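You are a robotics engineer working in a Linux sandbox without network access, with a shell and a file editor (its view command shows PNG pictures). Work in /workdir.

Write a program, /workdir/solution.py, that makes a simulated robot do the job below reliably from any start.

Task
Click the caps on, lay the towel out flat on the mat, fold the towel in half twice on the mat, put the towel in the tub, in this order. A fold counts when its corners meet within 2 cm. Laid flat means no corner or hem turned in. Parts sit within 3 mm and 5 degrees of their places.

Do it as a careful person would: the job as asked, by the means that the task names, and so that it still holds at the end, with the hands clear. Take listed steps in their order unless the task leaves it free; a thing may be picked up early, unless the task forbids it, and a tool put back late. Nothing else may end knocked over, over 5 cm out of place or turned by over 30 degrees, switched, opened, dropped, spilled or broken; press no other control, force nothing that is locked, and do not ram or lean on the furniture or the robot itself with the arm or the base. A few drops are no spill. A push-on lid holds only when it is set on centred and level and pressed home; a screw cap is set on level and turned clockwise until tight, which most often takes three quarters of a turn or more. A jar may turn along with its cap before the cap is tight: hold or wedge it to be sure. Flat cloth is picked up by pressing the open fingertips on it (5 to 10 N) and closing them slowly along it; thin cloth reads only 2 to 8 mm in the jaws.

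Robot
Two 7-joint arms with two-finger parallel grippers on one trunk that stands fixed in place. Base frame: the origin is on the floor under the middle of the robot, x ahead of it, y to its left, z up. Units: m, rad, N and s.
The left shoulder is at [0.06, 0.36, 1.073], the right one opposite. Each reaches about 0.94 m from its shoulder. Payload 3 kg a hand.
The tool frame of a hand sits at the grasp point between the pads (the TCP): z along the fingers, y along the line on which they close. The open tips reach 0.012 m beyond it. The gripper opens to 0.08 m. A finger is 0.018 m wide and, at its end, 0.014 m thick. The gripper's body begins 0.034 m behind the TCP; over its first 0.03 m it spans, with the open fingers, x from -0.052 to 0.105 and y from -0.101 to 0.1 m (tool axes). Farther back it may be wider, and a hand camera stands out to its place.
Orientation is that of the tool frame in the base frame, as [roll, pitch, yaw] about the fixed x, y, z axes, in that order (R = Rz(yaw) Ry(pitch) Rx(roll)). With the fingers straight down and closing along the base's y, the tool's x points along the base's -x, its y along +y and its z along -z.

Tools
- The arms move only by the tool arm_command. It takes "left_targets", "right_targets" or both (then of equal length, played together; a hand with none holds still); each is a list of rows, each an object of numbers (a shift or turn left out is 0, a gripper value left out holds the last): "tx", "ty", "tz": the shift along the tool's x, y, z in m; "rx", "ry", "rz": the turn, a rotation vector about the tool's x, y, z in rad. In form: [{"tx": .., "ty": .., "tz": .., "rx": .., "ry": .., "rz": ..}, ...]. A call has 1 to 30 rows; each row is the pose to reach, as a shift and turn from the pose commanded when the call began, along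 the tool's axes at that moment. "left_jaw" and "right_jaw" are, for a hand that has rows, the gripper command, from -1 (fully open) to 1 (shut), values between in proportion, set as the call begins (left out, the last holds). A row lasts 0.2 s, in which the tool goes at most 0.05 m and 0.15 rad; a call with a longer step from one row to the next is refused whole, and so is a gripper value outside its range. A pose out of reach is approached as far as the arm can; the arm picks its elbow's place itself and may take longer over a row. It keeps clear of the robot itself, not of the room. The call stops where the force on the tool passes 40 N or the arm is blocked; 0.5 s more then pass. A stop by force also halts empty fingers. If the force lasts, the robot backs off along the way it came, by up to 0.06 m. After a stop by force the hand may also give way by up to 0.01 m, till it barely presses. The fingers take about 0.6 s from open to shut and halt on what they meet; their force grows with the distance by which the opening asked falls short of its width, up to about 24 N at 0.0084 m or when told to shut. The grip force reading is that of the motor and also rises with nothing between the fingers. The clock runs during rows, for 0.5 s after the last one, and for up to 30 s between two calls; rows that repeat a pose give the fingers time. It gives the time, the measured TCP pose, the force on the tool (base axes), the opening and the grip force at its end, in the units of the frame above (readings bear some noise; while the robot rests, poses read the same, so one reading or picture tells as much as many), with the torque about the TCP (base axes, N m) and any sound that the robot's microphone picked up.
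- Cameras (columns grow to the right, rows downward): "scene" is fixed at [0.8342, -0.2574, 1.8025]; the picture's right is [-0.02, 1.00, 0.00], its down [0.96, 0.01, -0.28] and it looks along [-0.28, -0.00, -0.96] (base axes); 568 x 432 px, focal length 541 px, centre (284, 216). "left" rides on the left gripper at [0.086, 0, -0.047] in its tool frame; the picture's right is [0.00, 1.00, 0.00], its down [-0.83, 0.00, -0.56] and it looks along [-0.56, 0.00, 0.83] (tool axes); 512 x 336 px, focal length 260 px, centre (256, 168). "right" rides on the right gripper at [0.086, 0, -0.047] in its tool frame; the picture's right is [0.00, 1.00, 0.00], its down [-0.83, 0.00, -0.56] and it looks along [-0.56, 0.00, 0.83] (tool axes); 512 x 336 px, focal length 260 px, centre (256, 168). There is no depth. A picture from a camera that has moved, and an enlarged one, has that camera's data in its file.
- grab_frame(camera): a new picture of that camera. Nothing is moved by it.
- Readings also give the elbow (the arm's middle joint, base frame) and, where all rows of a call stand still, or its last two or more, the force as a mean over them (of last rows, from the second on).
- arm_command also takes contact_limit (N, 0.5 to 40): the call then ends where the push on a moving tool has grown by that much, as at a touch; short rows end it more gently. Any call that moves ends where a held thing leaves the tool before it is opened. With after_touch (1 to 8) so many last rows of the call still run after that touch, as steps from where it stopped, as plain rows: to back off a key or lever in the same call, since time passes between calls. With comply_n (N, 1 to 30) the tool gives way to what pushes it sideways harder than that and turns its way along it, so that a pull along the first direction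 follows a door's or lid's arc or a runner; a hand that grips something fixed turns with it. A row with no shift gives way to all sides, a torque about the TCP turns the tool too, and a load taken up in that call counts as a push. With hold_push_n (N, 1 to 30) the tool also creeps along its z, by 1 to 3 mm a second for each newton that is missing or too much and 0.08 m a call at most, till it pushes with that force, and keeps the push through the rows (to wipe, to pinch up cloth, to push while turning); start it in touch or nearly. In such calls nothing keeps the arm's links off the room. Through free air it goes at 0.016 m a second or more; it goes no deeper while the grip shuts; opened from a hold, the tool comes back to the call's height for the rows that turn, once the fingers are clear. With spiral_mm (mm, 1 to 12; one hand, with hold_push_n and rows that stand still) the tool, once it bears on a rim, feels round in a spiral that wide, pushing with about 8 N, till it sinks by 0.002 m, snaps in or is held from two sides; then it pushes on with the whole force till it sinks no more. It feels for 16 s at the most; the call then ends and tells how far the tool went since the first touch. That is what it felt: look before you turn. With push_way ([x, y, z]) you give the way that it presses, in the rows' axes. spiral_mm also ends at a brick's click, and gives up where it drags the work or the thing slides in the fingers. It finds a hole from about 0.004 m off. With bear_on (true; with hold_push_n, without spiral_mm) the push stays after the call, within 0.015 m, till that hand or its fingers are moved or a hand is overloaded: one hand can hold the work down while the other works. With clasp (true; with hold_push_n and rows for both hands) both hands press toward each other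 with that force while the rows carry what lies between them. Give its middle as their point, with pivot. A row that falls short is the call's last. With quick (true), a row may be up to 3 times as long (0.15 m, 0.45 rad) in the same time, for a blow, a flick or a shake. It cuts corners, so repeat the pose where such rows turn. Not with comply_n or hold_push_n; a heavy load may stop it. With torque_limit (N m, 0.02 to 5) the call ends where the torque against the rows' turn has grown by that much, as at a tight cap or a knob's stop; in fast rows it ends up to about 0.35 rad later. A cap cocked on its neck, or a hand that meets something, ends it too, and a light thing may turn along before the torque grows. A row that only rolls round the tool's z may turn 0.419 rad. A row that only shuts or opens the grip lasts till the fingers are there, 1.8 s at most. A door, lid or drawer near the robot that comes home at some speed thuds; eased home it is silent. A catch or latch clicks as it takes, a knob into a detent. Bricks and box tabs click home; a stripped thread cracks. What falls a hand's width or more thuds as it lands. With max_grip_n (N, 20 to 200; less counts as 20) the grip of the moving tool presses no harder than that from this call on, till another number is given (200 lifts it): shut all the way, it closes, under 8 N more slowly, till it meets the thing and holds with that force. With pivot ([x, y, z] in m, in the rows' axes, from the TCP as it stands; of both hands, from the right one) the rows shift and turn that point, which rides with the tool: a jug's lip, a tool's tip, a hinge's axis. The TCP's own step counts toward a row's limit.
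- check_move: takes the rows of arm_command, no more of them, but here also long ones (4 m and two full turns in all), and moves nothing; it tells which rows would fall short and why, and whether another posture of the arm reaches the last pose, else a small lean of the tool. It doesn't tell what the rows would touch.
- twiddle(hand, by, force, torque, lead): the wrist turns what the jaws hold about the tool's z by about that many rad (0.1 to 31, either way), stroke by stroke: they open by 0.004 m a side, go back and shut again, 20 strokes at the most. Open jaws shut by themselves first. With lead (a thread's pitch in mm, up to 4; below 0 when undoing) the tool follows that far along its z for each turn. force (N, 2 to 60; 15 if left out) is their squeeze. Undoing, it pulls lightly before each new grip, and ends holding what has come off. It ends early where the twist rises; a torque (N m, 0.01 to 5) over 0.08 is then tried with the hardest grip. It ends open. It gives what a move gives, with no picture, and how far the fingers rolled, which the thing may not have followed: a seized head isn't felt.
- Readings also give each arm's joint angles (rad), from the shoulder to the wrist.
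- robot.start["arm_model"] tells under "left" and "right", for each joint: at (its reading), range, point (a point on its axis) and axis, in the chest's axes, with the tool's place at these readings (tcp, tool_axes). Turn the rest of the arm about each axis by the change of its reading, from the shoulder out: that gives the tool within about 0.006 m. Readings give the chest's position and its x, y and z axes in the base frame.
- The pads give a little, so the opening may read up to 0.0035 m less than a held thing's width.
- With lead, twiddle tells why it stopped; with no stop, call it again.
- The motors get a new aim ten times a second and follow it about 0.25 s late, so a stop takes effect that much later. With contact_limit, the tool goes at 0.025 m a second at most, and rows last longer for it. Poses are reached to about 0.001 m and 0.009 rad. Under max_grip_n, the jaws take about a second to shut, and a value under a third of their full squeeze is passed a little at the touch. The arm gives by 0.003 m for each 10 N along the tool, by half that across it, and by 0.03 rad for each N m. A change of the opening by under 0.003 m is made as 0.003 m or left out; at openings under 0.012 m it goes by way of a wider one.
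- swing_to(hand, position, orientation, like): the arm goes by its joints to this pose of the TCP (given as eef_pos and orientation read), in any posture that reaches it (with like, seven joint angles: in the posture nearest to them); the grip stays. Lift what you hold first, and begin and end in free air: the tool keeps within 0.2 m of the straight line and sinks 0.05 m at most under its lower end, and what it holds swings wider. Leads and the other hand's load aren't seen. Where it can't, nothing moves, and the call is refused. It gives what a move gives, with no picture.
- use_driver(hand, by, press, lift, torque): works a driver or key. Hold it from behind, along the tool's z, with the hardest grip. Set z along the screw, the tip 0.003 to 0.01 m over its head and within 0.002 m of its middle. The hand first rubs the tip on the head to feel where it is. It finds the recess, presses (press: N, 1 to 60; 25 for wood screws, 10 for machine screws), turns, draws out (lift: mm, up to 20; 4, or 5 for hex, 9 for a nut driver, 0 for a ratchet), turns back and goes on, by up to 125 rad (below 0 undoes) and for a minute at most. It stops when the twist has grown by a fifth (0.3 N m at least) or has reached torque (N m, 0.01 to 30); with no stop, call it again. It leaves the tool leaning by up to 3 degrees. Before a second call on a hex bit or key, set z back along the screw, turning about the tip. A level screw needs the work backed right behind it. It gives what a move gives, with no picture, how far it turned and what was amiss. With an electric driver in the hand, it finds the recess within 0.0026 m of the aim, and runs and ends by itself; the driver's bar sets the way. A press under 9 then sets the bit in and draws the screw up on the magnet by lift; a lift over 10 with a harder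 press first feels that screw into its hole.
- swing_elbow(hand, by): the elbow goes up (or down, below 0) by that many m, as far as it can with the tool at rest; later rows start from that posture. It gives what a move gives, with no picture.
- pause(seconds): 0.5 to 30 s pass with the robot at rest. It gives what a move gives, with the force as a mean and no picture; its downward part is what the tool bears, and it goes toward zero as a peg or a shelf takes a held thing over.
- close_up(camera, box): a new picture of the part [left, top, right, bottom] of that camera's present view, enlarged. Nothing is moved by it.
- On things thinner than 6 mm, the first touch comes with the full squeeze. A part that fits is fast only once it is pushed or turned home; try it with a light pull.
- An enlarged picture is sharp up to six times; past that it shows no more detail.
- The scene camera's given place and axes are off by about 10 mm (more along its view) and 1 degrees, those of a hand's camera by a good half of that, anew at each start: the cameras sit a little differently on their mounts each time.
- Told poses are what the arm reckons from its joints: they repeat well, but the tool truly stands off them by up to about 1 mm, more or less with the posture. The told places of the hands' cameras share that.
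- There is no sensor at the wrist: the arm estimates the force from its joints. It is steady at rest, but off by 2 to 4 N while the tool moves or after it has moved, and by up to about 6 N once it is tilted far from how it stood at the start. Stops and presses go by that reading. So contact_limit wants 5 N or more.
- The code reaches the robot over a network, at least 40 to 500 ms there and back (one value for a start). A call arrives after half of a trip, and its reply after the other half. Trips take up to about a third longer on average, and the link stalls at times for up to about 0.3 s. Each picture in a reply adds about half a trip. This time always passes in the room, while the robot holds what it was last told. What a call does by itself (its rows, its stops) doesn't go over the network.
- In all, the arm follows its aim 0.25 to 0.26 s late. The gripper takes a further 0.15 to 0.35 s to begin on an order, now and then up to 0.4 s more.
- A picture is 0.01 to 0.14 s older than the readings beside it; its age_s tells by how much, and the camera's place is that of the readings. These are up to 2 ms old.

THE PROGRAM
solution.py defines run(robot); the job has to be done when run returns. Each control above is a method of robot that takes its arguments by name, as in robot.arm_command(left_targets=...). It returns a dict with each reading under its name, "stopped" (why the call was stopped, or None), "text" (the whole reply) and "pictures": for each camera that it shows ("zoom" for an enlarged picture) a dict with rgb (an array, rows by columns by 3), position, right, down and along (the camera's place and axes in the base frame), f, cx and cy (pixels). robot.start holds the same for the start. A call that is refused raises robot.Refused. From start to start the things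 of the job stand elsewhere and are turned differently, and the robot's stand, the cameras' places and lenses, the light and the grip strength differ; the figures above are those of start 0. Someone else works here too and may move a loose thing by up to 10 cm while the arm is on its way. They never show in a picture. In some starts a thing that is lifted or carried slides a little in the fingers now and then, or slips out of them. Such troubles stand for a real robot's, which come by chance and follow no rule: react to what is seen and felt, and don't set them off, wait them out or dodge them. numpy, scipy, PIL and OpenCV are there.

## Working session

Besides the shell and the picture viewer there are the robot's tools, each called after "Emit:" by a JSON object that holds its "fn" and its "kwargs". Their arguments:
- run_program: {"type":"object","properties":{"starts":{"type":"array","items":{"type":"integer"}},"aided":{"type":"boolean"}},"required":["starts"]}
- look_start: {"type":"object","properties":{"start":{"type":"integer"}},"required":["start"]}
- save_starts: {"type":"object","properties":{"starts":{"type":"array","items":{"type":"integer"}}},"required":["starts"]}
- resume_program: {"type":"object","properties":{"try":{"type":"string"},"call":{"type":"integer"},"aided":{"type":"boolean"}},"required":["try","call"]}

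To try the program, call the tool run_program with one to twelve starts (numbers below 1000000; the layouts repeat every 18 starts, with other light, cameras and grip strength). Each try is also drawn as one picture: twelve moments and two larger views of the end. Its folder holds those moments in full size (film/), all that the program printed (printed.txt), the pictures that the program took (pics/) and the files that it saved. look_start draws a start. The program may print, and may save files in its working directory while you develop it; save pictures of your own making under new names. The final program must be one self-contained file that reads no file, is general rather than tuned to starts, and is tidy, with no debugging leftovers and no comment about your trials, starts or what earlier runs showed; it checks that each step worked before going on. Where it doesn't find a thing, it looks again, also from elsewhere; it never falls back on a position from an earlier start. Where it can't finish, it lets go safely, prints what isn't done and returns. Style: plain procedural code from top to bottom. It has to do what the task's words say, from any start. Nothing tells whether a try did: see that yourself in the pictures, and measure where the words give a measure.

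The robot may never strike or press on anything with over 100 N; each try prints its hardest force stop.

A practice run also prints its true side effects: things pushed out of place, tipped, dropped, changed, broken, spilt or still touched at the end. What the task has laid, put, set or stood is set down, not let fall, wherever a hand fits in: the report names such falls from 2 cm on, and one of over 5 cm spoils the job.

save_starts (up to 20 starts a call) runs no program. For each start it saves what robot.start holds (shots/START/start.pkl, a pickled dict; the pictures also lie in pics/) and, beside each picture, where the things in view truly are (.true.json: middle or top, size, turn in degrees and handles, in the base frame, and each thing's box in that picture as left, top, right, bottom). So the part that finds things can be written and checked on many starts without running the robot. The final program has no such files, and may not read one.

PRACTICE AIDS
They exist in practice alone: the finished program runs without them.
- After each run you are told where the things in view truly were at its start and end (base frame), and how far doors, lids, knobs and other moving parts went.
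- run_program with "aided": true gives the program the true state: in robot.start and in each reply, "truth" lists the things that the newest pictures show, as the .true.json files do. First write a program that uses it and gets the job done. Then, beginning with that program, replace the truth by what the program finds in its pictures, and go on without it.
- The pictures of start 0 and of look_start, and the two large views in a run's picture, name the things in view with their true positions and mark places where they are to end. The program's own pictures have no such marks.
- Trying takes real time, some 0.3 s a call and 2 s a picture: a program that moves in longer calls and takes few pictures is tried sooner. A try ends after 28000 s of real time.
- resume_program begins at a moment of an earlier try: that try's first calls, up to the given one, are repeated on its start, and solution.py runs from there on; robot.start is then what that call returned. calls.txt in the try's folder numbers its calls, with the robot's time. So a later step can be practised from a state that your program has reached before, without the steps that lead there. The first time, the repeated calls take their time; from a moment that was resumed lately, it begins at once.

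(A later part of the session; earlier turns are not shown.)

```bash
cd /workdir && for r in 089_start110 089_start114 091_start2 092_start2 089_start111 089_start115; do echo == $r; grep -E "SEEN|did|stroke|FLAT" runs/$r/notes.txt | cut -c1-130 | awk '/SEEN 0.9[5-9]|SEEN 1|did|stroke|FLAT/' | head -34; done
```

```text
== 089_start110
[110 173s] did one
[128 208s] did tips
[137 224s] stroke r y0.1 l0.0 g0 s65 F[-2.  2.  3.]
[138 225s] did bared
[157 259s] did hem
[169 278s] SEEN 0.965 [273. 289. 290. 290.] [1. 0. 8. 2.] bow 5.1 off 203
[178 294s] stroke l y-2.4 l0.0 g16 s34 F[-2.  1.  4.] r y0.5 l0.1 g16 s7 F[1. 2. 2.]
[193 316s] SEEN 0.984 [281. 290. 296. 281.] [0. 1. 1. 1.] bow 12.6 off 202
[202 333s] stroke l y-1.0 l0.0 g16 s7 F[0. 2. 4.] r y2.3 l0.0 g16 s13 F[-0.  2.  0.]
[220 359s] SEEN 0.996 [280. 294. 295. 288.] [1. 3. 2. 0.] bow 13.8 off 204
[229 375s] stroke l y-2.4 l0.0 g16 s38 F[ 0.  2. -1.] r y0.5 l0.0 g16 s17 F[ 1.  2. -0.]
[244 396s] SEEN 1.006 [284. 296. 297. 285.] [1. 1. 0. 1.] bow 11.0 off 202
[267 441s] did hem
[276 453s] SEEN 0.960 [280. 295. 295. 268.] [13.  1.  5.  1.] bow 22.3 off 179
[285 470s] stroke l y-2.3 l0.0 g16 s33 F[ 0. -1.  4.] r y1.2 l0.4 g16 s7 F[-6.  1. 21.]
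[303 493s] SEEN 0.977 [284. 292. 289. 276.] [6. 2. 1. 1.] bow 15.3 off 187
[312 511s] stroke l y-1.2 l0.1 g16 s7 F[-8. 11. 30.] r y2.4 l0.0 g16 s22 F[-3.  4.  2.]
[327 535s] SEEN 1.023 [292. 296. 292. 295.] [1. 2. 2. 2.] bow 3.7 off 179
[327 535s] true FLAT (-166,-117,8) (129,-115,9) (120,182,2) (-171,175,2) open 1.0
== 089_start114
[137 222s] did one
[152 250s] did aslant
[171 289s] did hem
[193 324s] stroke l y-1.6 l0.4 g0 s29 F[-1.  1.  0.] r y0.8 l0.0 g16 s7 F[-0. -2.  2.]
[208 348s] SEEN 0.955 [277. 294. 274. 288.] [1. 3. 3. 1.] bow 12.9 off 163
[217 365s] stroke l y-0.8 l0.0 g16 s7 F[-1. -0.  1.] r y-1.0 l0.4 g16 s27 F[-1. -1.  6.]
[232 386s] SEEN 0.968 [279. 293. 281. 286.] [1. 1. 3. 0.] bow 11.1 off 159
[242 403s] stroke l y-1.6 l0.4 g0 s11 F[ 2. -0.  2.] r y0.8 l0.0 g16 s6 F[2. 1. 4.]
[257 426s] SEEN 0.992 [285. 294. 288. 287.] [1. 2. 1. 1.] bow 11.6 off 163
[266 444s] stroke l y-0.8 l0.1 g16 s4 F[0. 0. 1.] r y-1.0 l0.1 g16 s13 F[-1. -0.  5.]
[281 464s] SEEN 1.002 [286. 296. 289. 291.] [1. 1. 2. 1.] bow 12.5 off 162
[290 480s] stroke l y-1.6 l0.4 g0 s5 F[-4.  7. 11.] r y0.8 l0.0 g16 s1 F[-1.  0. -0.]
[305 503s] SEEN 1.002 [287. 295. 286. 293.] [0. 2. 2. 1.] bow 12.1 off 164
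[328 548s] did hem
[337 561s] SEEN 0.951 [270. 295. 290. 280.] [4. 0. 1. 1.] bow 8.2 off 163
[346 579s] stroke l y1.2 l0.6 g0 s25 F[-2. -0.  4.] r y0.8 l0.0 g16 s7 F[-2. -2.  3.]
[361 604s] SEEN 0.994 [285. 295. 292. 288.] [3. 2. 1. 1.] bow 12.5 off 162
[370 621s] stroke l y-0.8 l0.0 g16 s7 F[-0.  1.  0.] r y-1.0 l0.2 g16 s21 F[-1. -1.  3.]
[388 643s] SEEN 1.013 [289. 295. 291. 294.] [0. 2. 2. 1.] bow 3.5 off 161
[388 643s] true FLAT (-163,-137,2) (131,-145,4) (132,153,4) (-161,150,2) open 0.99
[448 760s] did one
[467 798s] did one
[483 823s] did aslant
[504 879s] did hem
== 091_start2
[19 38s] did one
[34 64s] did aslant
[55 103s] did hem
[76 138s] stroke l y-2.3 l0.0 g16 s37 F[-3. -4.  3.] r y1.1 l0.4 g16 s7 F[-5. -6. 16.]
[94 165s] SEEN 0.985 [284. 287. 285. 294.] [0. 0. 0. 0.] bow 5.3 off 197
[103 183s] stroke l y-1.1 l0.2 g16 s7 F[-3. -0.  6.] r y-0.7 l0.0 g16 s26 F[-3.  3.  6.]
[121 205s] SEEN 1.024 [290. 296. 292. 296.] [0. 0. 0. 0.] bow 2.8 off 191
[130 222s] stroke l y-2.3 l0.0 g16 s1 F[-0. -4.  3.] r y1.0 l0.4 g16 s7 F[3. 5. 6.]
[148 248s] SEEN 1.029 [295. 294. 291. 296.] [0. 0. 0. 0.] bow 3.5 off 192
[157 270s] stroke l y-0.7 l0.4 g16 s3 F[-4.  1.  5.] r y-0.7 l0.0 g16 s7 F[-5.  4.  8.]
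[175 291s] SEEN 1.030 [295. 296. 291. 296.] [0. 0. 0. 0.] bow 2.9 off 192
[199 334s] did hem
[208 346s] SEEN 0.998 [286. 296. 292. 285.] [0. 0. 0. 0.] bow 9.7 off 175
[217 362s] stroke l y-2.3 l0.0 g16 s16 F[-3. -2.  5.] r y1.2 l0.4 g16 s7 F[ 0. -1.  5.]
[235 384s] SEEN 1.013 [289. 295. 293. 292.] [0. 0. 0. 0.] bow 5.5 off 176
[244 403s] stroke l y-1.0 l0.2 g16 s7 F[-3.  1.  8.] r y2.4 l0.0 g16 s19 F[-3.  5.  7.]
[259 432s] SEEN 1.025 [288. 298. 295. 297.] [0. 0. 0. 0.] bow 4.1 off 169
[259 432s] true FLAT (-160,-115,2) (135,-127,3) (136,169,2) (-159,168,5) open 1.0
== 092_start2
[22 39s] did one
[37 66s] did aslant
[57 102s] did hem
[95 173s] did hem
[113 205s] stroke l y-2.3 l0.0 g16 s7 F[1. 0. 4.] r y1.2 l0.4 g16 s34 F[5. 4. 6.]
[137 244s] stroke l y-1.2 l0.1 g0 s43 F[-0. -6.  4.] r y2.3 l0.0 g16 s6 F[ 2. -2.  4.]
[152 264s] SEEN 0.980 [300. 284. 283. 287.] [0. 0. 0. 0.] bow 11.8 off 198
[163 283s] stroke l y-2.3 l0.0 g16 s28 F[-2. -2.  1.] r y0.4 l0.2 g16 s2 F[ 2. -1.  4.]
[178 304s] SEEN 0.989 [295. 290. 284. 290.] [0. 0. 0. 0.] bow 9.5 off 197
[187 322s] stroke l y-0.8 l0.4 g16 s18 F[-3.  1.  5.] r y2.3 l0.0 g16 s22 F[-3.  4.  5.]
[205 351s] SEEN 0.991 [285. 295. 280. 299.] [0. 0. 0. 0.] bow 10.1 off 185
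[216 374s] stroke l y-2.4 l0.0 g16 s22 F[-3. -4.  4.] r y0.4 l0.2 g16 s2 F[2. 1. 3.]
[236 404s] SEEN 0.993 [292. 291. 278. 299.] [0. 0. 0. 0.] bow 13.5 off 190
[245 422s] stroke l y-0.8 l0.4 g16 s9 F[-4.  1.  6.] r y2.3 l0.0 g16 s13 F[-1. -0.  4.]
[263 448s] SEEN 0.997 [293. 292. 277. 301.] [0. 0. 0. 0.] bow 9.8 off 190
[288 495s] did hem
[306 527s] stroke l y-1.0 l0.2 g16 s7 F[-6.  4. 13.] r y2.3 l0.0 g16 s29 F[-4.  4.  7.]
[324 554s] SEEN 1.003 [285. 295. 288. 295.] [0. 0. 0. 0.] bow 7.4 off 180
[333 571s] stroke l y-2.3 l0.0 g16 s21 F[-4. -5.  5.] r y0.8 l0.4 g16 s7 F[-1.  0.  6.]
[348 592s] SEEN 1.024 [289. 299. 293. 295.] [0. 0. 0. 0.] bow 3.9 off 186
[357 609s] stroke l y-0.8 l0.4 g16 s0 F[ 0. -2.  6.] r y2.4 l0.0 g16 s5 F[-1.  3.  5.]
[375 634s] SEEN 1.022 [289. 299. 292. 295.] [0. 0. 0. 0.] bow 6.2 off 185
[400 678s] did hem
[419 711s] stroke l y-1.0 l0.1 g16 s7 F[-4. -0.  7.] r y2.4 l0.0 g16 s25 F[-2.  2.  5.]
[434 734s] SEEN 1.012 [285. 299. 294. 294.] [13.  0.  0.  0.] bow 8.7 off 173
[443 751s] stroke l y-2.4 l0.0 g16 s18 F[-3. -4.  5.] r y1.0 l0.4 g16 s7 F[ 0. -0.  3.]
[461 775s] SEEN 1.017 [288. 298. 292. 294.] [7. 0. 0. 0.] bow 5.1 off 181
[461 775s] true FLAT (-162,-116,5) (127,-116,3) (131,182,7) (-157,170,2) open 0.99
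== 089_start111
[113 218s] did one
[133 271s] did one
[148 303s] did aslant
[167 349s] did hem
[185 385s] stroke l y-2.4 l0.0 g16 s36 F[ 1. -1. -1.] r y0.8 l0.0 g16 s7 F[1. 1. 2.]
[200 409s] SEEN 0.950 [273. 298. 274. 289.] [ 5.  2.  5. 15.] bow 9.8 off 179
[209 432s] stroke l y-1.2 l0.2 g16 s61 F[ 4. -2.  5.] r y2.3 l0.0 g16 s30 F[ 2. -3.  5.]
[227 463s] SEEN 0.988 [295. 293. 286. 288.] [32.  1.  8.  2.] bow 23.6 off 203
[242 490s] SEEN 0.994 [295. 291. 290. 290.] [34.  1.  5.  1.] bow 25.4 off 223
[279 578s] did hem
[300 619s] stroke l y-2.3 l0.0 g16 s7 F[6. 1. 4.] r y0.8 l0.0 g16 s35 F[3. 3. 6.]
[328 673s] stroke l y-1.2 l0.1 g16 s37 F[ 6. -4.  4.] r y2.1 l0.0 g16 s7 F[ 1. -2.  1.]
[343 704s] SEEN 0.998 [297. 290. 290. 285.] [16.  1.  2.  2.] bow 11.6 off 173
[358 731s] SEEN 1.011 [296. 290. 295. 286.] [14.  1.  1.  2.] bow 9.8 off 190
[368 749s] stroke l y-2.4 l0.0 g16 s5 F[1. 0. 1.] r y0.8 l0.0 g16 s8 F[3. 1. 2.]
[386 783s] SEEN 1.015 [294. 291. 294. 290.] [13.  0.  4.  2.] bow 9.2 off 189
[395 806s] stroke l y-1.0 l0.2 g16 s26 F[ 1.  0. -0.] r y2.2 l0.1 g16 s30 F[ 0. -2.  0.]
[410 837s] SEEN 1.003 [290. 297. 287. 291.] [16.  1.  3.  2.] bow 11.6 off 182
[435 895s] did hem
== 089_start115
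[111 216s] did one
[131 266s] did one
[150 311s] did tips
[159 330s] stroke r y0.0 l0.0 g0 s65 F[-4.  0.  3.]
[160 332s] did bared
[181 378s] did hem
[215 446s] did hem
[249 515s] did hem
[267 556s] stroke l y-1.2 l0.1 g0 s89 F[ 4. -4.  6.] r y2.3 l0.0 g16 s35 F[ 1. -2.  4.]
[291 604s] stroke l y-2.4 l0.1 g16 s20 F[2. 2. 2.] r y0.7 l0.0 g16 s81 F[2. 2. 3.]
[331 687s] did hem
[349 726s] stroke l y-2.6 l0.4 g16 s24 F[3. 3. 3.] r y0.9 l0.0 g16 s55 F[-2.  0.  2.]
[367 757s] SEEN 0.967 [288. 288. 280. 291.] [ 1.  0.  2. 16.] bow 10.8 off 183
[376 781s] stroke l y-0.7 l0.0 g16 s55 F[ 3. -2.  3.] r y-0.7 l0.2 g16 s32 F[ 2. -1.  4.]
[391 806s] SEEN 1.002 [300. 287. 293. 287.] [ 0.  3.  1. 20.] bow 13.6 off 181
[404 828s] SEEN 1.011 [293. 292. 290. 294.] [ 1.  4.  1. 15.] bow 10.0 off 180
[413 848s] stroke l y-2.5 l0.4 g16 s25 F[-1.  3. -1.] r y0.9 l0.0 g16 s13 F[-1.  0.  2.]
[428 872s] SEEN 1.011 [293. 291. 292. 293.] [ 3.  3.  0. 14.] bow 10.3 off 180
[437 893s] stroke l y-0.7 l0.1 g16 s32 F[ 2. -2.  3.] r y-0.7 l0.0 g16 s28 F[ 1. -2.  2.]
```

```bash
cd /workdir && for r in 089 092 094; do for d in runs/${r}_*; do echo "$d $(tail -1 $d/calls.txt | cut -c1-60) $(stat -c %y $d/pics/$(ls $d/pics | head -1) | cut -c12-19) $(stat -c %y $d/pics/$(ls $d/pics | tail -1) | cut -c12-19) $(stat -c %y $d/solution.py | cut -c12-19)"; done; done; head -c 1500 runs/089_start110/log.jsonl; echo; sed -n 5,6p runs/089_start110/log.jsonl | cut -c1-1800; ls runs/089_start110/pics | head -8; ls runs/089_start110; nproc
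```

```text
runs/089_start108 350 648.1 s swing_to 00:00:00 00:00:00 06:03:11
runs/089_start109 339 610.0 s swing_to 00:00:00 00:00:00 06:03:12
runs/089_start110 423 699.9 s swing_to 00:00:00 00:00:00 06:02:42
runs/089_start111 438 900.9 s arm_command 00:00:00 00:00:00 06:03:12
runs/089_start112 543 902.8 s swing_to 00:00:00 00:00:00 06:02:42
runs/089_start113 355 676.0 s swing_to 00:00:00 00:00:00 06:02:42
runs/089_start114 517 929.1 s swing_to 00:00:00 00:00:00 06:02:42
runs/089_start115 442 901.0 s arm_command 00:00:00 00:00:00 06:02:42
runs/089_start118 289 486.9 s swing_to 00:00:00 00:00:00 06:02:42
runs/089_start120 305 505.6 s swing_to 00:00:00 00:00:00 06:03:13
runs/089_start123 434 875.1 s swing_to 00:00:00 00:00:00 06:03:14
runs/089_start124 292 565.6 s swing_to 00:00:00 00:00:00 06:03:13
runs/092_start0 540 1000.5 s swing_to 00:00:00 00:00:00 08:07:31
runs/092_start10 516 1000.6 s arm_command 00:00:00 00:00:00 08:06:59
runs/092_start11 606 1001.3 s swing_to 00:00:00 00:00:00 08:06:58
runs/092_start12 499 1001.8 s arm_command 00:00:00 00:00:00 08:07:31
runs/092_start13 581 1013.4 s swing_to 00:00:00 00:00:00 08:06:59
runs/092_start14 464 1002.4 s arm_command 00:00:00 00:00:00 08:06:58
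runs/092_start17 493 1000.4 s arm_command 00:00:00 00:00:00 08:07:30
runs/092_start2 585 1000.7 s arm_command 00:00:00 00:00:00 08:07:30
runs/092_start39 288 497.0 s swing_to 00:00:00 00:00:00 08:07:31
runs/092_start43 263 444.7 s swing_to 00:00:00 00:00:00 08:06:58
runs/092_start5 557 1000.5 s arm_command 00:00:00 00:00:00 08:06:58
runs/092_start51 374 691.0 s swing_to 00:00:00 00:00:00 08:07:31
runs/094_start0 370 642.4 s swing_to 00:00:00 00:00:00 09:17:45
runs/094_start1 300 525.2 s swing_to 00:00:00 00:00:00 09:18:06
runs/094_start10 297 578.7 s swing_to 00:00:00 00:00:00 09:18:07
runs/094_start11 294 496.0 s swing_to 00:00:00 00:00:00 09:18:06
runs/094_start12 329 640.2 s arm_command 00:00:00 00:00:00 09:18:08
runs/094_start13 378 640.2 s arm_command 00:00:00 00:00:00 09:17:45
runs/094_start14 321 640.4 s swing_to 00:00:00 00:00:00 09:17:45
runs/094_start17 286 579.5 s swing_to 00:00:00 00:00:00 09:18:06
runs/094_start4 280 641.3 s arm_command 00:00:00 00:00:00 09:17:44
runs/094_start5 360 641.2 s swing_to 00:00:00 00:00:00 09:17:44
runs/094_start6 306 605.4 s swing_to 00:00:00 00:00:00 09:18:06
runs/094_start8 134 277.4 s arm_command 00:00:00 00:00:00 09:17:45
{"n": 0, "call": "start", "kw": {}, "r": {"stopped": null, "t": 0.0, "left_eef_pos": [0.5378, 0.0336, 1.0296], "left_orientation": [3.141, 0.0, 3.141], "left_contact_force": [0.0, 0.0, 0.0], "left_torque": [0.0, 0.0, 0.0], "left_finger_gap": 0.0801, "left_finger_force": 0.1, "left_joint angles": [0.48, 0.133, 0.124, 2.012, -0.019, 0.998, 0.613], "left_elbow": [0.1641, 0.294, 1.3748], "right_eef_pos": [0.5408, -0.4321, 1.0045], "right_orientation": [3.141, -0.001, 3.141], "right_contact_force": [0.0, 0.0, 0.0], "right_torque": [0.0, 0.0, 0.0], "right_finger_gap": 0.0801, "right_finger_force": 0.1, "right_joint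 angles": [-0.169, -0.096, 0.021, 2.367, 0.003, 0.873, -0.15], "right_elbow": [0.1111, -0.3669, 1.395], "chest position": [-0.0001, -0.0001, 1.0729], "chest axes": [[1.0, -0.0002, 0.0], [0.0002, 1.0, 0.0], [0.0, 0.0, 1.0]], "truth": [{"name": "glue manifold", "centre": [0.472, -0.353, 0.764], "size": [0.15, 0.04, 0.047], "yaw": -76.0, "tilt": 1, "foot_top_z": [0.74, 0.789]}, {"name": "yellow port cap", "centre": [0.345, -0.493, 0.749], "size": [0.02, 0.02, 0.017], "yaw": -166.0, "tilt": 0, "foot_top_z": [0.74, 0.757]}, {"name": "yellow port cap", "centre": [0.463, -0.461, 0.749], "size": [0.02, 0.02, 0.017], "yaw": 159.0, "tilt": 0, "foot_top_z": [0.74, 0.757]}, {"name": "yellow port cap", "centre": [0.516, -0.495, 0.749], "size": [0.02, 0.02, 0.017], "yaw": -116.0, "tilt": 0, "foot_top_z": [0.74, 0.757]}, {"name": "yellow port cap", "centre": [0.598, -0.404, 0.749], "siz
{"n": 4, "call": "swing_to", "kw": {"hand": "left", "position": [0.3922169760122763, -0.02232653921697128, 1.000821735958509], "orientation": [3.141592653589793, -0.09699999999999998, 2.3415926535897933], "like": [0.8531485235508022, 0.011583165876495636, 0.000879965060620026, 2.225923232473041, 0.006195265399566092, 1.0009034696340595, 0.050410603995972386]}, "r": {"stopped": null, "t": 6.1, "left_eef_pos": [0.3926, -0.0223, 1.0008], "left_orientation": [-3.139, -0.096, 2.342], "left_contact_force": [0.9, -0.4, 0.4], "left_torque": [0.04, -0.09, 0.02], "left_finger_gap": 0.0801, "left_finger_force": 0.1, "left_joint angles": [0.724, 0.012, 0.129, 2.225, 0.005, 1.0, 0.051], "left_elbow": [0.1171, 0.2949, 1.3879], "right_eef_pos": [0.4396, -0.3878, 1.0199], "right_orientation": [3.141, -0.001, 3.141], "right_contact_force": [-0.1, 0.7, -0.2], "right_torque": [-0.16, -0.22, -0.03], "right_finger_gap": 0.0801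, "right_finger_force": 0.1, "right_joint angles": [-0.073, -0.449, 0.0, 2.669, 0.0, 0.922, -0.073], "right_elbow": [-0.0031, -0.3549, 1.393], "chest position": [-0.0001, -0.0001, 1.0729], "chest axes": [[1.0, 0.0, 0.0], [0.0, 1.0, 0.0], [0.0, 0.0, 1.0]], "truth": [{"name": "glue manifold", "centre": [0.472, -0.353, 0.764], "size": [0.15, 0.04, 0.047], "yaw": -76.0, "tilt": 1, "foot_top_z": [0.74, 0.789]}, {"name": "yellow port cap", "centre": [0.345, -0.493, 0.749], "size": [0.02, 0.02, 0.017], "yaw": -166.0, "tilt": 0, "foot_top_z": [0.74, 0.757]}, {"name": "yellow port cap", "centre": [0.463, -0.461, 0.749], "size": [0.02, 0.02, 0.017], "yaw": 159.0, "tilt": 0, "foot_top_z": [0.74, 0.757]}, {"name": "yellow port cap", "centre": [0.516, -0.495, 0.749], "size": [0.02, 0.02, 0.017], "yaw": -116.0, "tilt": 0, "foot_top_z": [0.74, 0.757]}, {"name": "yellow port cap", "ce
{"n": 5, "call": "grab_frame", "kw": {"camera": "left"}, "r": {"stopped": null, "taken": "", "truth": [{"name": "glue manifold", "centre": [0.472, -0.353, 0.764], "size": [0.15, 0.04, 0.047], "yaw": -76.0, "tilt": 1, "foot_top_z": [0.74, 0.789]}, {"name": "yellow port cap", "centre": [0.345, -0.493, 0.749], "size": [0.02, 0.02, 0.017], "yaw": -166.0, "tilt": 0, "foot_top_z": [0.74, 0.757]}, {"name": "yellow port cap", "centre": [0.463, -0.461, 0.749], "size": [0.02, 0.02, 0.017], "yaw": 159.0, "tilt": 0, "foot_top_z": [0.74, 0.757]}, {"name": "yellow port cap", "centre": [0.516, -0.495, 0.749], "size": [0.02, 0.02, 0.017], "yaw": -116.0, "tilt": 0, "foot_top_z": [0.74, 0.757]}, {"name": "yellow port cap", "centre": [0.598, -0.404, 0.749], "size": [0.02, 0.02, 0.017], "yaw": 155.0, "tilt": 0, "foot_top_z": [0.74, 0.757]}, {"name": "towel", "centre": [0.661, 0.234, 0.758], "corners": [[0.737, 0.285, 0.79], [0.666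, 0.358, 0.741], [0.584, 0.236, 0.763], [0.682, 0.144, 0.755]], "top_z": 0.798, "own_corners": [[0.644, 0.229, 0.741], [0.655, 0.162, 0.757], [0.633, 0.174, 0.763], [0.666, 0.358, 0.741]], "lies_open": 0.26}, {"name": "mat", "top": [0.54, -0.155, 0.741], "size": [0.36, 0.36], "yaw": -90.0}, {"name": "tub", "top": [0.44, 0.17, 0.744], "size": [0.192, 0.192], "yaw": -90.0}, {"name": "tub", "centre": [0.44, 0.17, 0.765], "size": [0.2, 0.2, 0.05], "yaw": -90.0, "tilt": 0, "foot_top_z": [0.74, 0.79]}, {"name": "scrap tray", "centre": [0.72, -0.425, 0.755], "size": [0.11, 0.09, 0.03], "yaw": -90.0, "tilt": 0, "foot_top_z": [0.74, 0.77]}, {"name": "filter bell", "centre": [0.785, -0.295, 0.777], "size": [0.047, 0.047, 0.075], "yaw": -90.0, "tilt": 0, "foot_top_z": [0.74, 0.815]}]}}
000_left.json
000_left.png
000_right.json
000_right.png
000_scene.json
000_scene.png
003_left.json
003_left.png
FOLD217.pkl
TUB18.pkl
calls.txt
film
film.png
hem14.pkl
hem15.pkl
hem16.pkl
log.jsonl
notes.txt
pics
printed.txt
s01_one.jpg
s02_two.jpg
s03_apex.jpg
s04_two.jpg
s05_flat.jpg
s06_flat.jpg
s07_flat.jpg
s08_flat.jpg
s09_two.jpg
s10_flat.jpg
s11_flat.jpg
s12_flat.jpg
s13_strip.jpg
s14_hem.jpg
s15_hem.jpg
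s16_hem.jpg
s17_packet.jpg
s18_tub.jpg
solution.py
state.pkl
strip13.pkl
2
```

```bash
cd /workdir && cat dev/dev.py; head -12 runs/089_start110/calls.txt | cut -c1-300; cat runs/089_start110/pics/$(ls runs/089_start110/pics | grep json | sed -n 5p)
```

```text
# ---------------------------------------------------------------- development only
import time, json, pickle, os
np.set_printoptions(precision=4, suppress=True, linewidth=200)
class Log:
    def __init__(self, robot):
        self.r = robot; self.start = robot.start; self.Refused = robot.Refused; self.n = 0
        self.put('start', {}, robot.start)
    def put(self, name, kw, r):
        with open('log.jsonl', 'a') as f:
            f.write(json.dumps({'n': self.n, 'call': name, 'kw': kw, 'r': {k: v for k, v in r.items() if k not in ('pictures', 'text')}}, default=lambda o: np.asarray(o).tolist()) + '\n')
        if name == 'swing_to' and abs(np.array(r[kw['hand'] + '_joint angles']) - kw['like']).max() > 0.1: say('POSTURE', np.round(kw['like'], 2), np.round(r[kw['hand'] + '_joint angles'], 2))
        odd = [f'{k}: {v}' for k, v in r.items() if 'reach' in k or 'short' in k]
        if name != 'check_move' and ((r.get('stopped') and 'contact_limit' not in kw) or odd): say('ODD', (r.get('stopped') or '')[11:75], str(odd)[:90] if odd else '')
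    def __getattr__(self, name):
        def f(**kw):
            r = getattr(self.r, name)(**kw); self.n += 1; self.put(name, kw, r)
            if r.get('t', 0) > getattr(W, 'cap', 1e9): raise Unfinished('cap')
            return r
        return f
def tidy(x):
    if isinstance(x, SimpleNamespace): return '<' + ' '.join(f'{k}={tidy(v)}' for k, v in vars(x).items()) + '>'
    if isinstance(x, (tuple, list)): return '(' + ','.join(str(tidy(v)) for v in x) + ')'
    if isinstance(x, (bool, np.bool_)): return 'TF'[not x]
    if isinstance(x, (float, np.floating)): return '%.4g' % x
    if isinstance(x, np.ndarray): return np.round(x, 3)
    return x
def guarded(job):
    import traceback
    try: job()
    except Unfinished as e: say('UNFINISHED', e)
    except Exception: say('CRASH', traceback.format_exc()[-900:])
    keep()
def say(*a):
    with open('notes.txt', 'a') as f:
        print('[%d %.0fs]' % (getattr(getattr(W, 'robot', None), 'n', 0), getattr(W, 'now', {}).get('t', 0)), *[tidy(x) for x in a], file=f)
def thing(name):
    return [t for t in W.now.get('truth', []) if t['name'] == name]
def show(tag, side):
    say(tag, side[0], 'z%.1f' % ((pose_of(side)[2] - 0.752) * 1000), 'F%.1f' % W.now[side + '_contact_force'][2], 'gap%.1f' % (1000 * opening(side)), 'STOP' if W.now.get('stopped') else '')
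def own(tag=''):
    t = thing('towel')
    say('true', tag, ' '.join('(%d,%d,%d)' % tuple(c) for c in np.round((np.array(t[0]['own_corners']) - [*W.mat, TABLE]) * 1000)) + ' open %s' % t[0]['lies_open'] if t else None)
def start_key(st): return '%.1f %.3f %.3f %.3f' % (st['pictures']['scene']['f'], *st['pictures']['scene']['position'])
def number():
    return json.load(open('/workdir/cache/keys.json'))[start_key(W.robot.start)]
def which(): return number() % 18
def keep():
    pickle.dump({k: v for k, v in vars(W).items() if k not in ('robot', 'now', 'view')}, open('state.pkl', 'wb'))
def quick_begin(robot):
    begin(Log(robot))
    f = f'/workdir/cache/{number()}.pkl'
    if os.path.exists(f): vars(W).update(pickle.load(open(f, 'rb')))
    else:
        find_mat(); keep(); say('calibrated'); pickle.dump({k: getattr(W, k) for k in ('mat', 'error', 'cast')}, open(f, 'wb'))
def last():
    return {k: v for k, v in W.last.items() if k != 'pictures'}
NPIC = [0]
def snap(tag, view, outline=None, marks=()):
    "top view with marks; x runs up, y runs left as the robot sees it"
    im = from_above(view, view.rgb, W.mat + [-0.3, -0.3], (0.56, 0.86), MAT_TOP + 0.002, CELL).copy()
    px = lambda p: tuple(int(v) for v in ((np.asarray(p)[:2] - W.mat + 0.3) / CELL)[::-1])
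    if outline is not None:
        for p in outline[::4]: cv2.circle(im, px(p), 0, (255, 255, 255), -1)
    for p in marks: cv2.circle(im, px(p), 4, (255, 255, 0), 1)
    im = im[::-1, ::-1].copy()
    t = thing('towel')
    for k, c in enumerate(t[0]['own_corners'] if t else []):
        q = np.array(px(c)); q = (im.shape[1] - 1 - int(q[0]), im.shape[0] - 1 - int(q[1]))
        cv2.circle(im, q, 2, (0, 255, 255), -1); cv2.putText(im, '%d:%d' % (k, round((c[2] - MAT_TOP) * 1000)), (q[0] + 4, q[1] - 4), 0, 0.45, (0, 255, 255), 1)
    NPIC[0] += 1
    cv2.imwrite('s%02d_%s.jpg' % (NPIC[0], tag), im[..., ::-1])
def brief(corners):
    return ' '.join('(%d,%d:%d)' % (*((c.xy - W.mat) * 1000), c.square * 100) for c in corners)
def resume_begin(robot, run):
    s = int(run.split('start')[1])
    log = Log(robot); now = dict(robot.start)
    first = json.loads(open(f'/workdir/runs/{run}/log.jsonl').readline())['r']
    log.start = pickle.load(open(f'/workdir/shots/{s}/start.pkl', 'rb'))
    begin(log); W.now.update({k: v for k, v in now.items()})
    vars(W).update(pickle.load(open(f'/workdir/runs/{run}/state.pkl', 'rb')))
def peek(tag, side, xy, half=0.05, z=0.745):
    "enlarged picture round a point"
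    v = close_look(side, [[xy[0] + a, xy[1] + b, z] for a in (-half, half) for b in (-half, half)], 2)
    NPIC[0] += 1
    cv2.imwrite('s%02d_%s.jpg' % (NPIC[0], tag), v.rgb[..., ::-1])
    return v
def true_corners():
    return np.array(thing('towel')[0]['own_corners'])
def variant():
    for k in range(20):
        try: os.mkdir(f'/workdir/dev/lock{k}'); return k
        except FileExistsError: pass
def replay(run, numbers):
    L = [json.loads(l) for l in open(f'/workdir/runs/{run}/log.jsonl')]
    for n in numbers:
        if L[n]['call'] not in ('grab_frame', 'close_up'): call(L[n]['call'], **L[n]['kw'])
def true_things():
    T = [t for c in ('scene', 'left', 'right') for t in json.load(open(f'/workdir/shots/{which()}/pics/000_{c}.true.json'))['things']]
    m = [t for t in T if t['name'] == 'glue manifold'][0]
    W.things['manifold'] = (np.array(m['centre'][:2]), np.radians(m['yaw']), MANIFOLD)
    W.things['tub'] = (W.mat + [-0.1, 0.325], 0.0, TUB)
def tcorner(k):
    C = true_corners()[:, :2]
    return C[k], unit(C[k - 2] - C[k])
def tstate(tag, k):
    if not thing('towel'): return say(tag, 'unseen')
    C = true_corners()
    say(tag, 'k%d' % k, 'sides %d %d diag %d z %d' % tuple(1000 * v for v in (*(np.linalg.norm(C[k, :2] - C[(k + j) % 4, :2]) for j in (1, 3, 2)), C[k, 2] - MAT_TOP)), ((C[k, :2] - W.mat) * 1000).round())
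1 1.4 s swing_to
2 4.0 s swing_to
3 4.1 s grab_frame
4 6.1 s swing_to
5 6.2 s grab_frame
6 8.4 s swing_to
7 9.2 s arm_command
8 9.3 s grab_frame
9 10.2 s arm_command
10 14.6 s swing_to
11 16.3 s swing_to
12 16.4 s grab_frame
{"position": [0.3364, 0.0352, 1.0568], "right": [0.7164, 0.6977, -0.0018], "down": [0.613, -0.6283, 0.479], "along": [0.3332, -0.3442, -0.8778], "f": 259.8, "cx": 256.0, "cy": 168.0, "age_s": 0.083}
```

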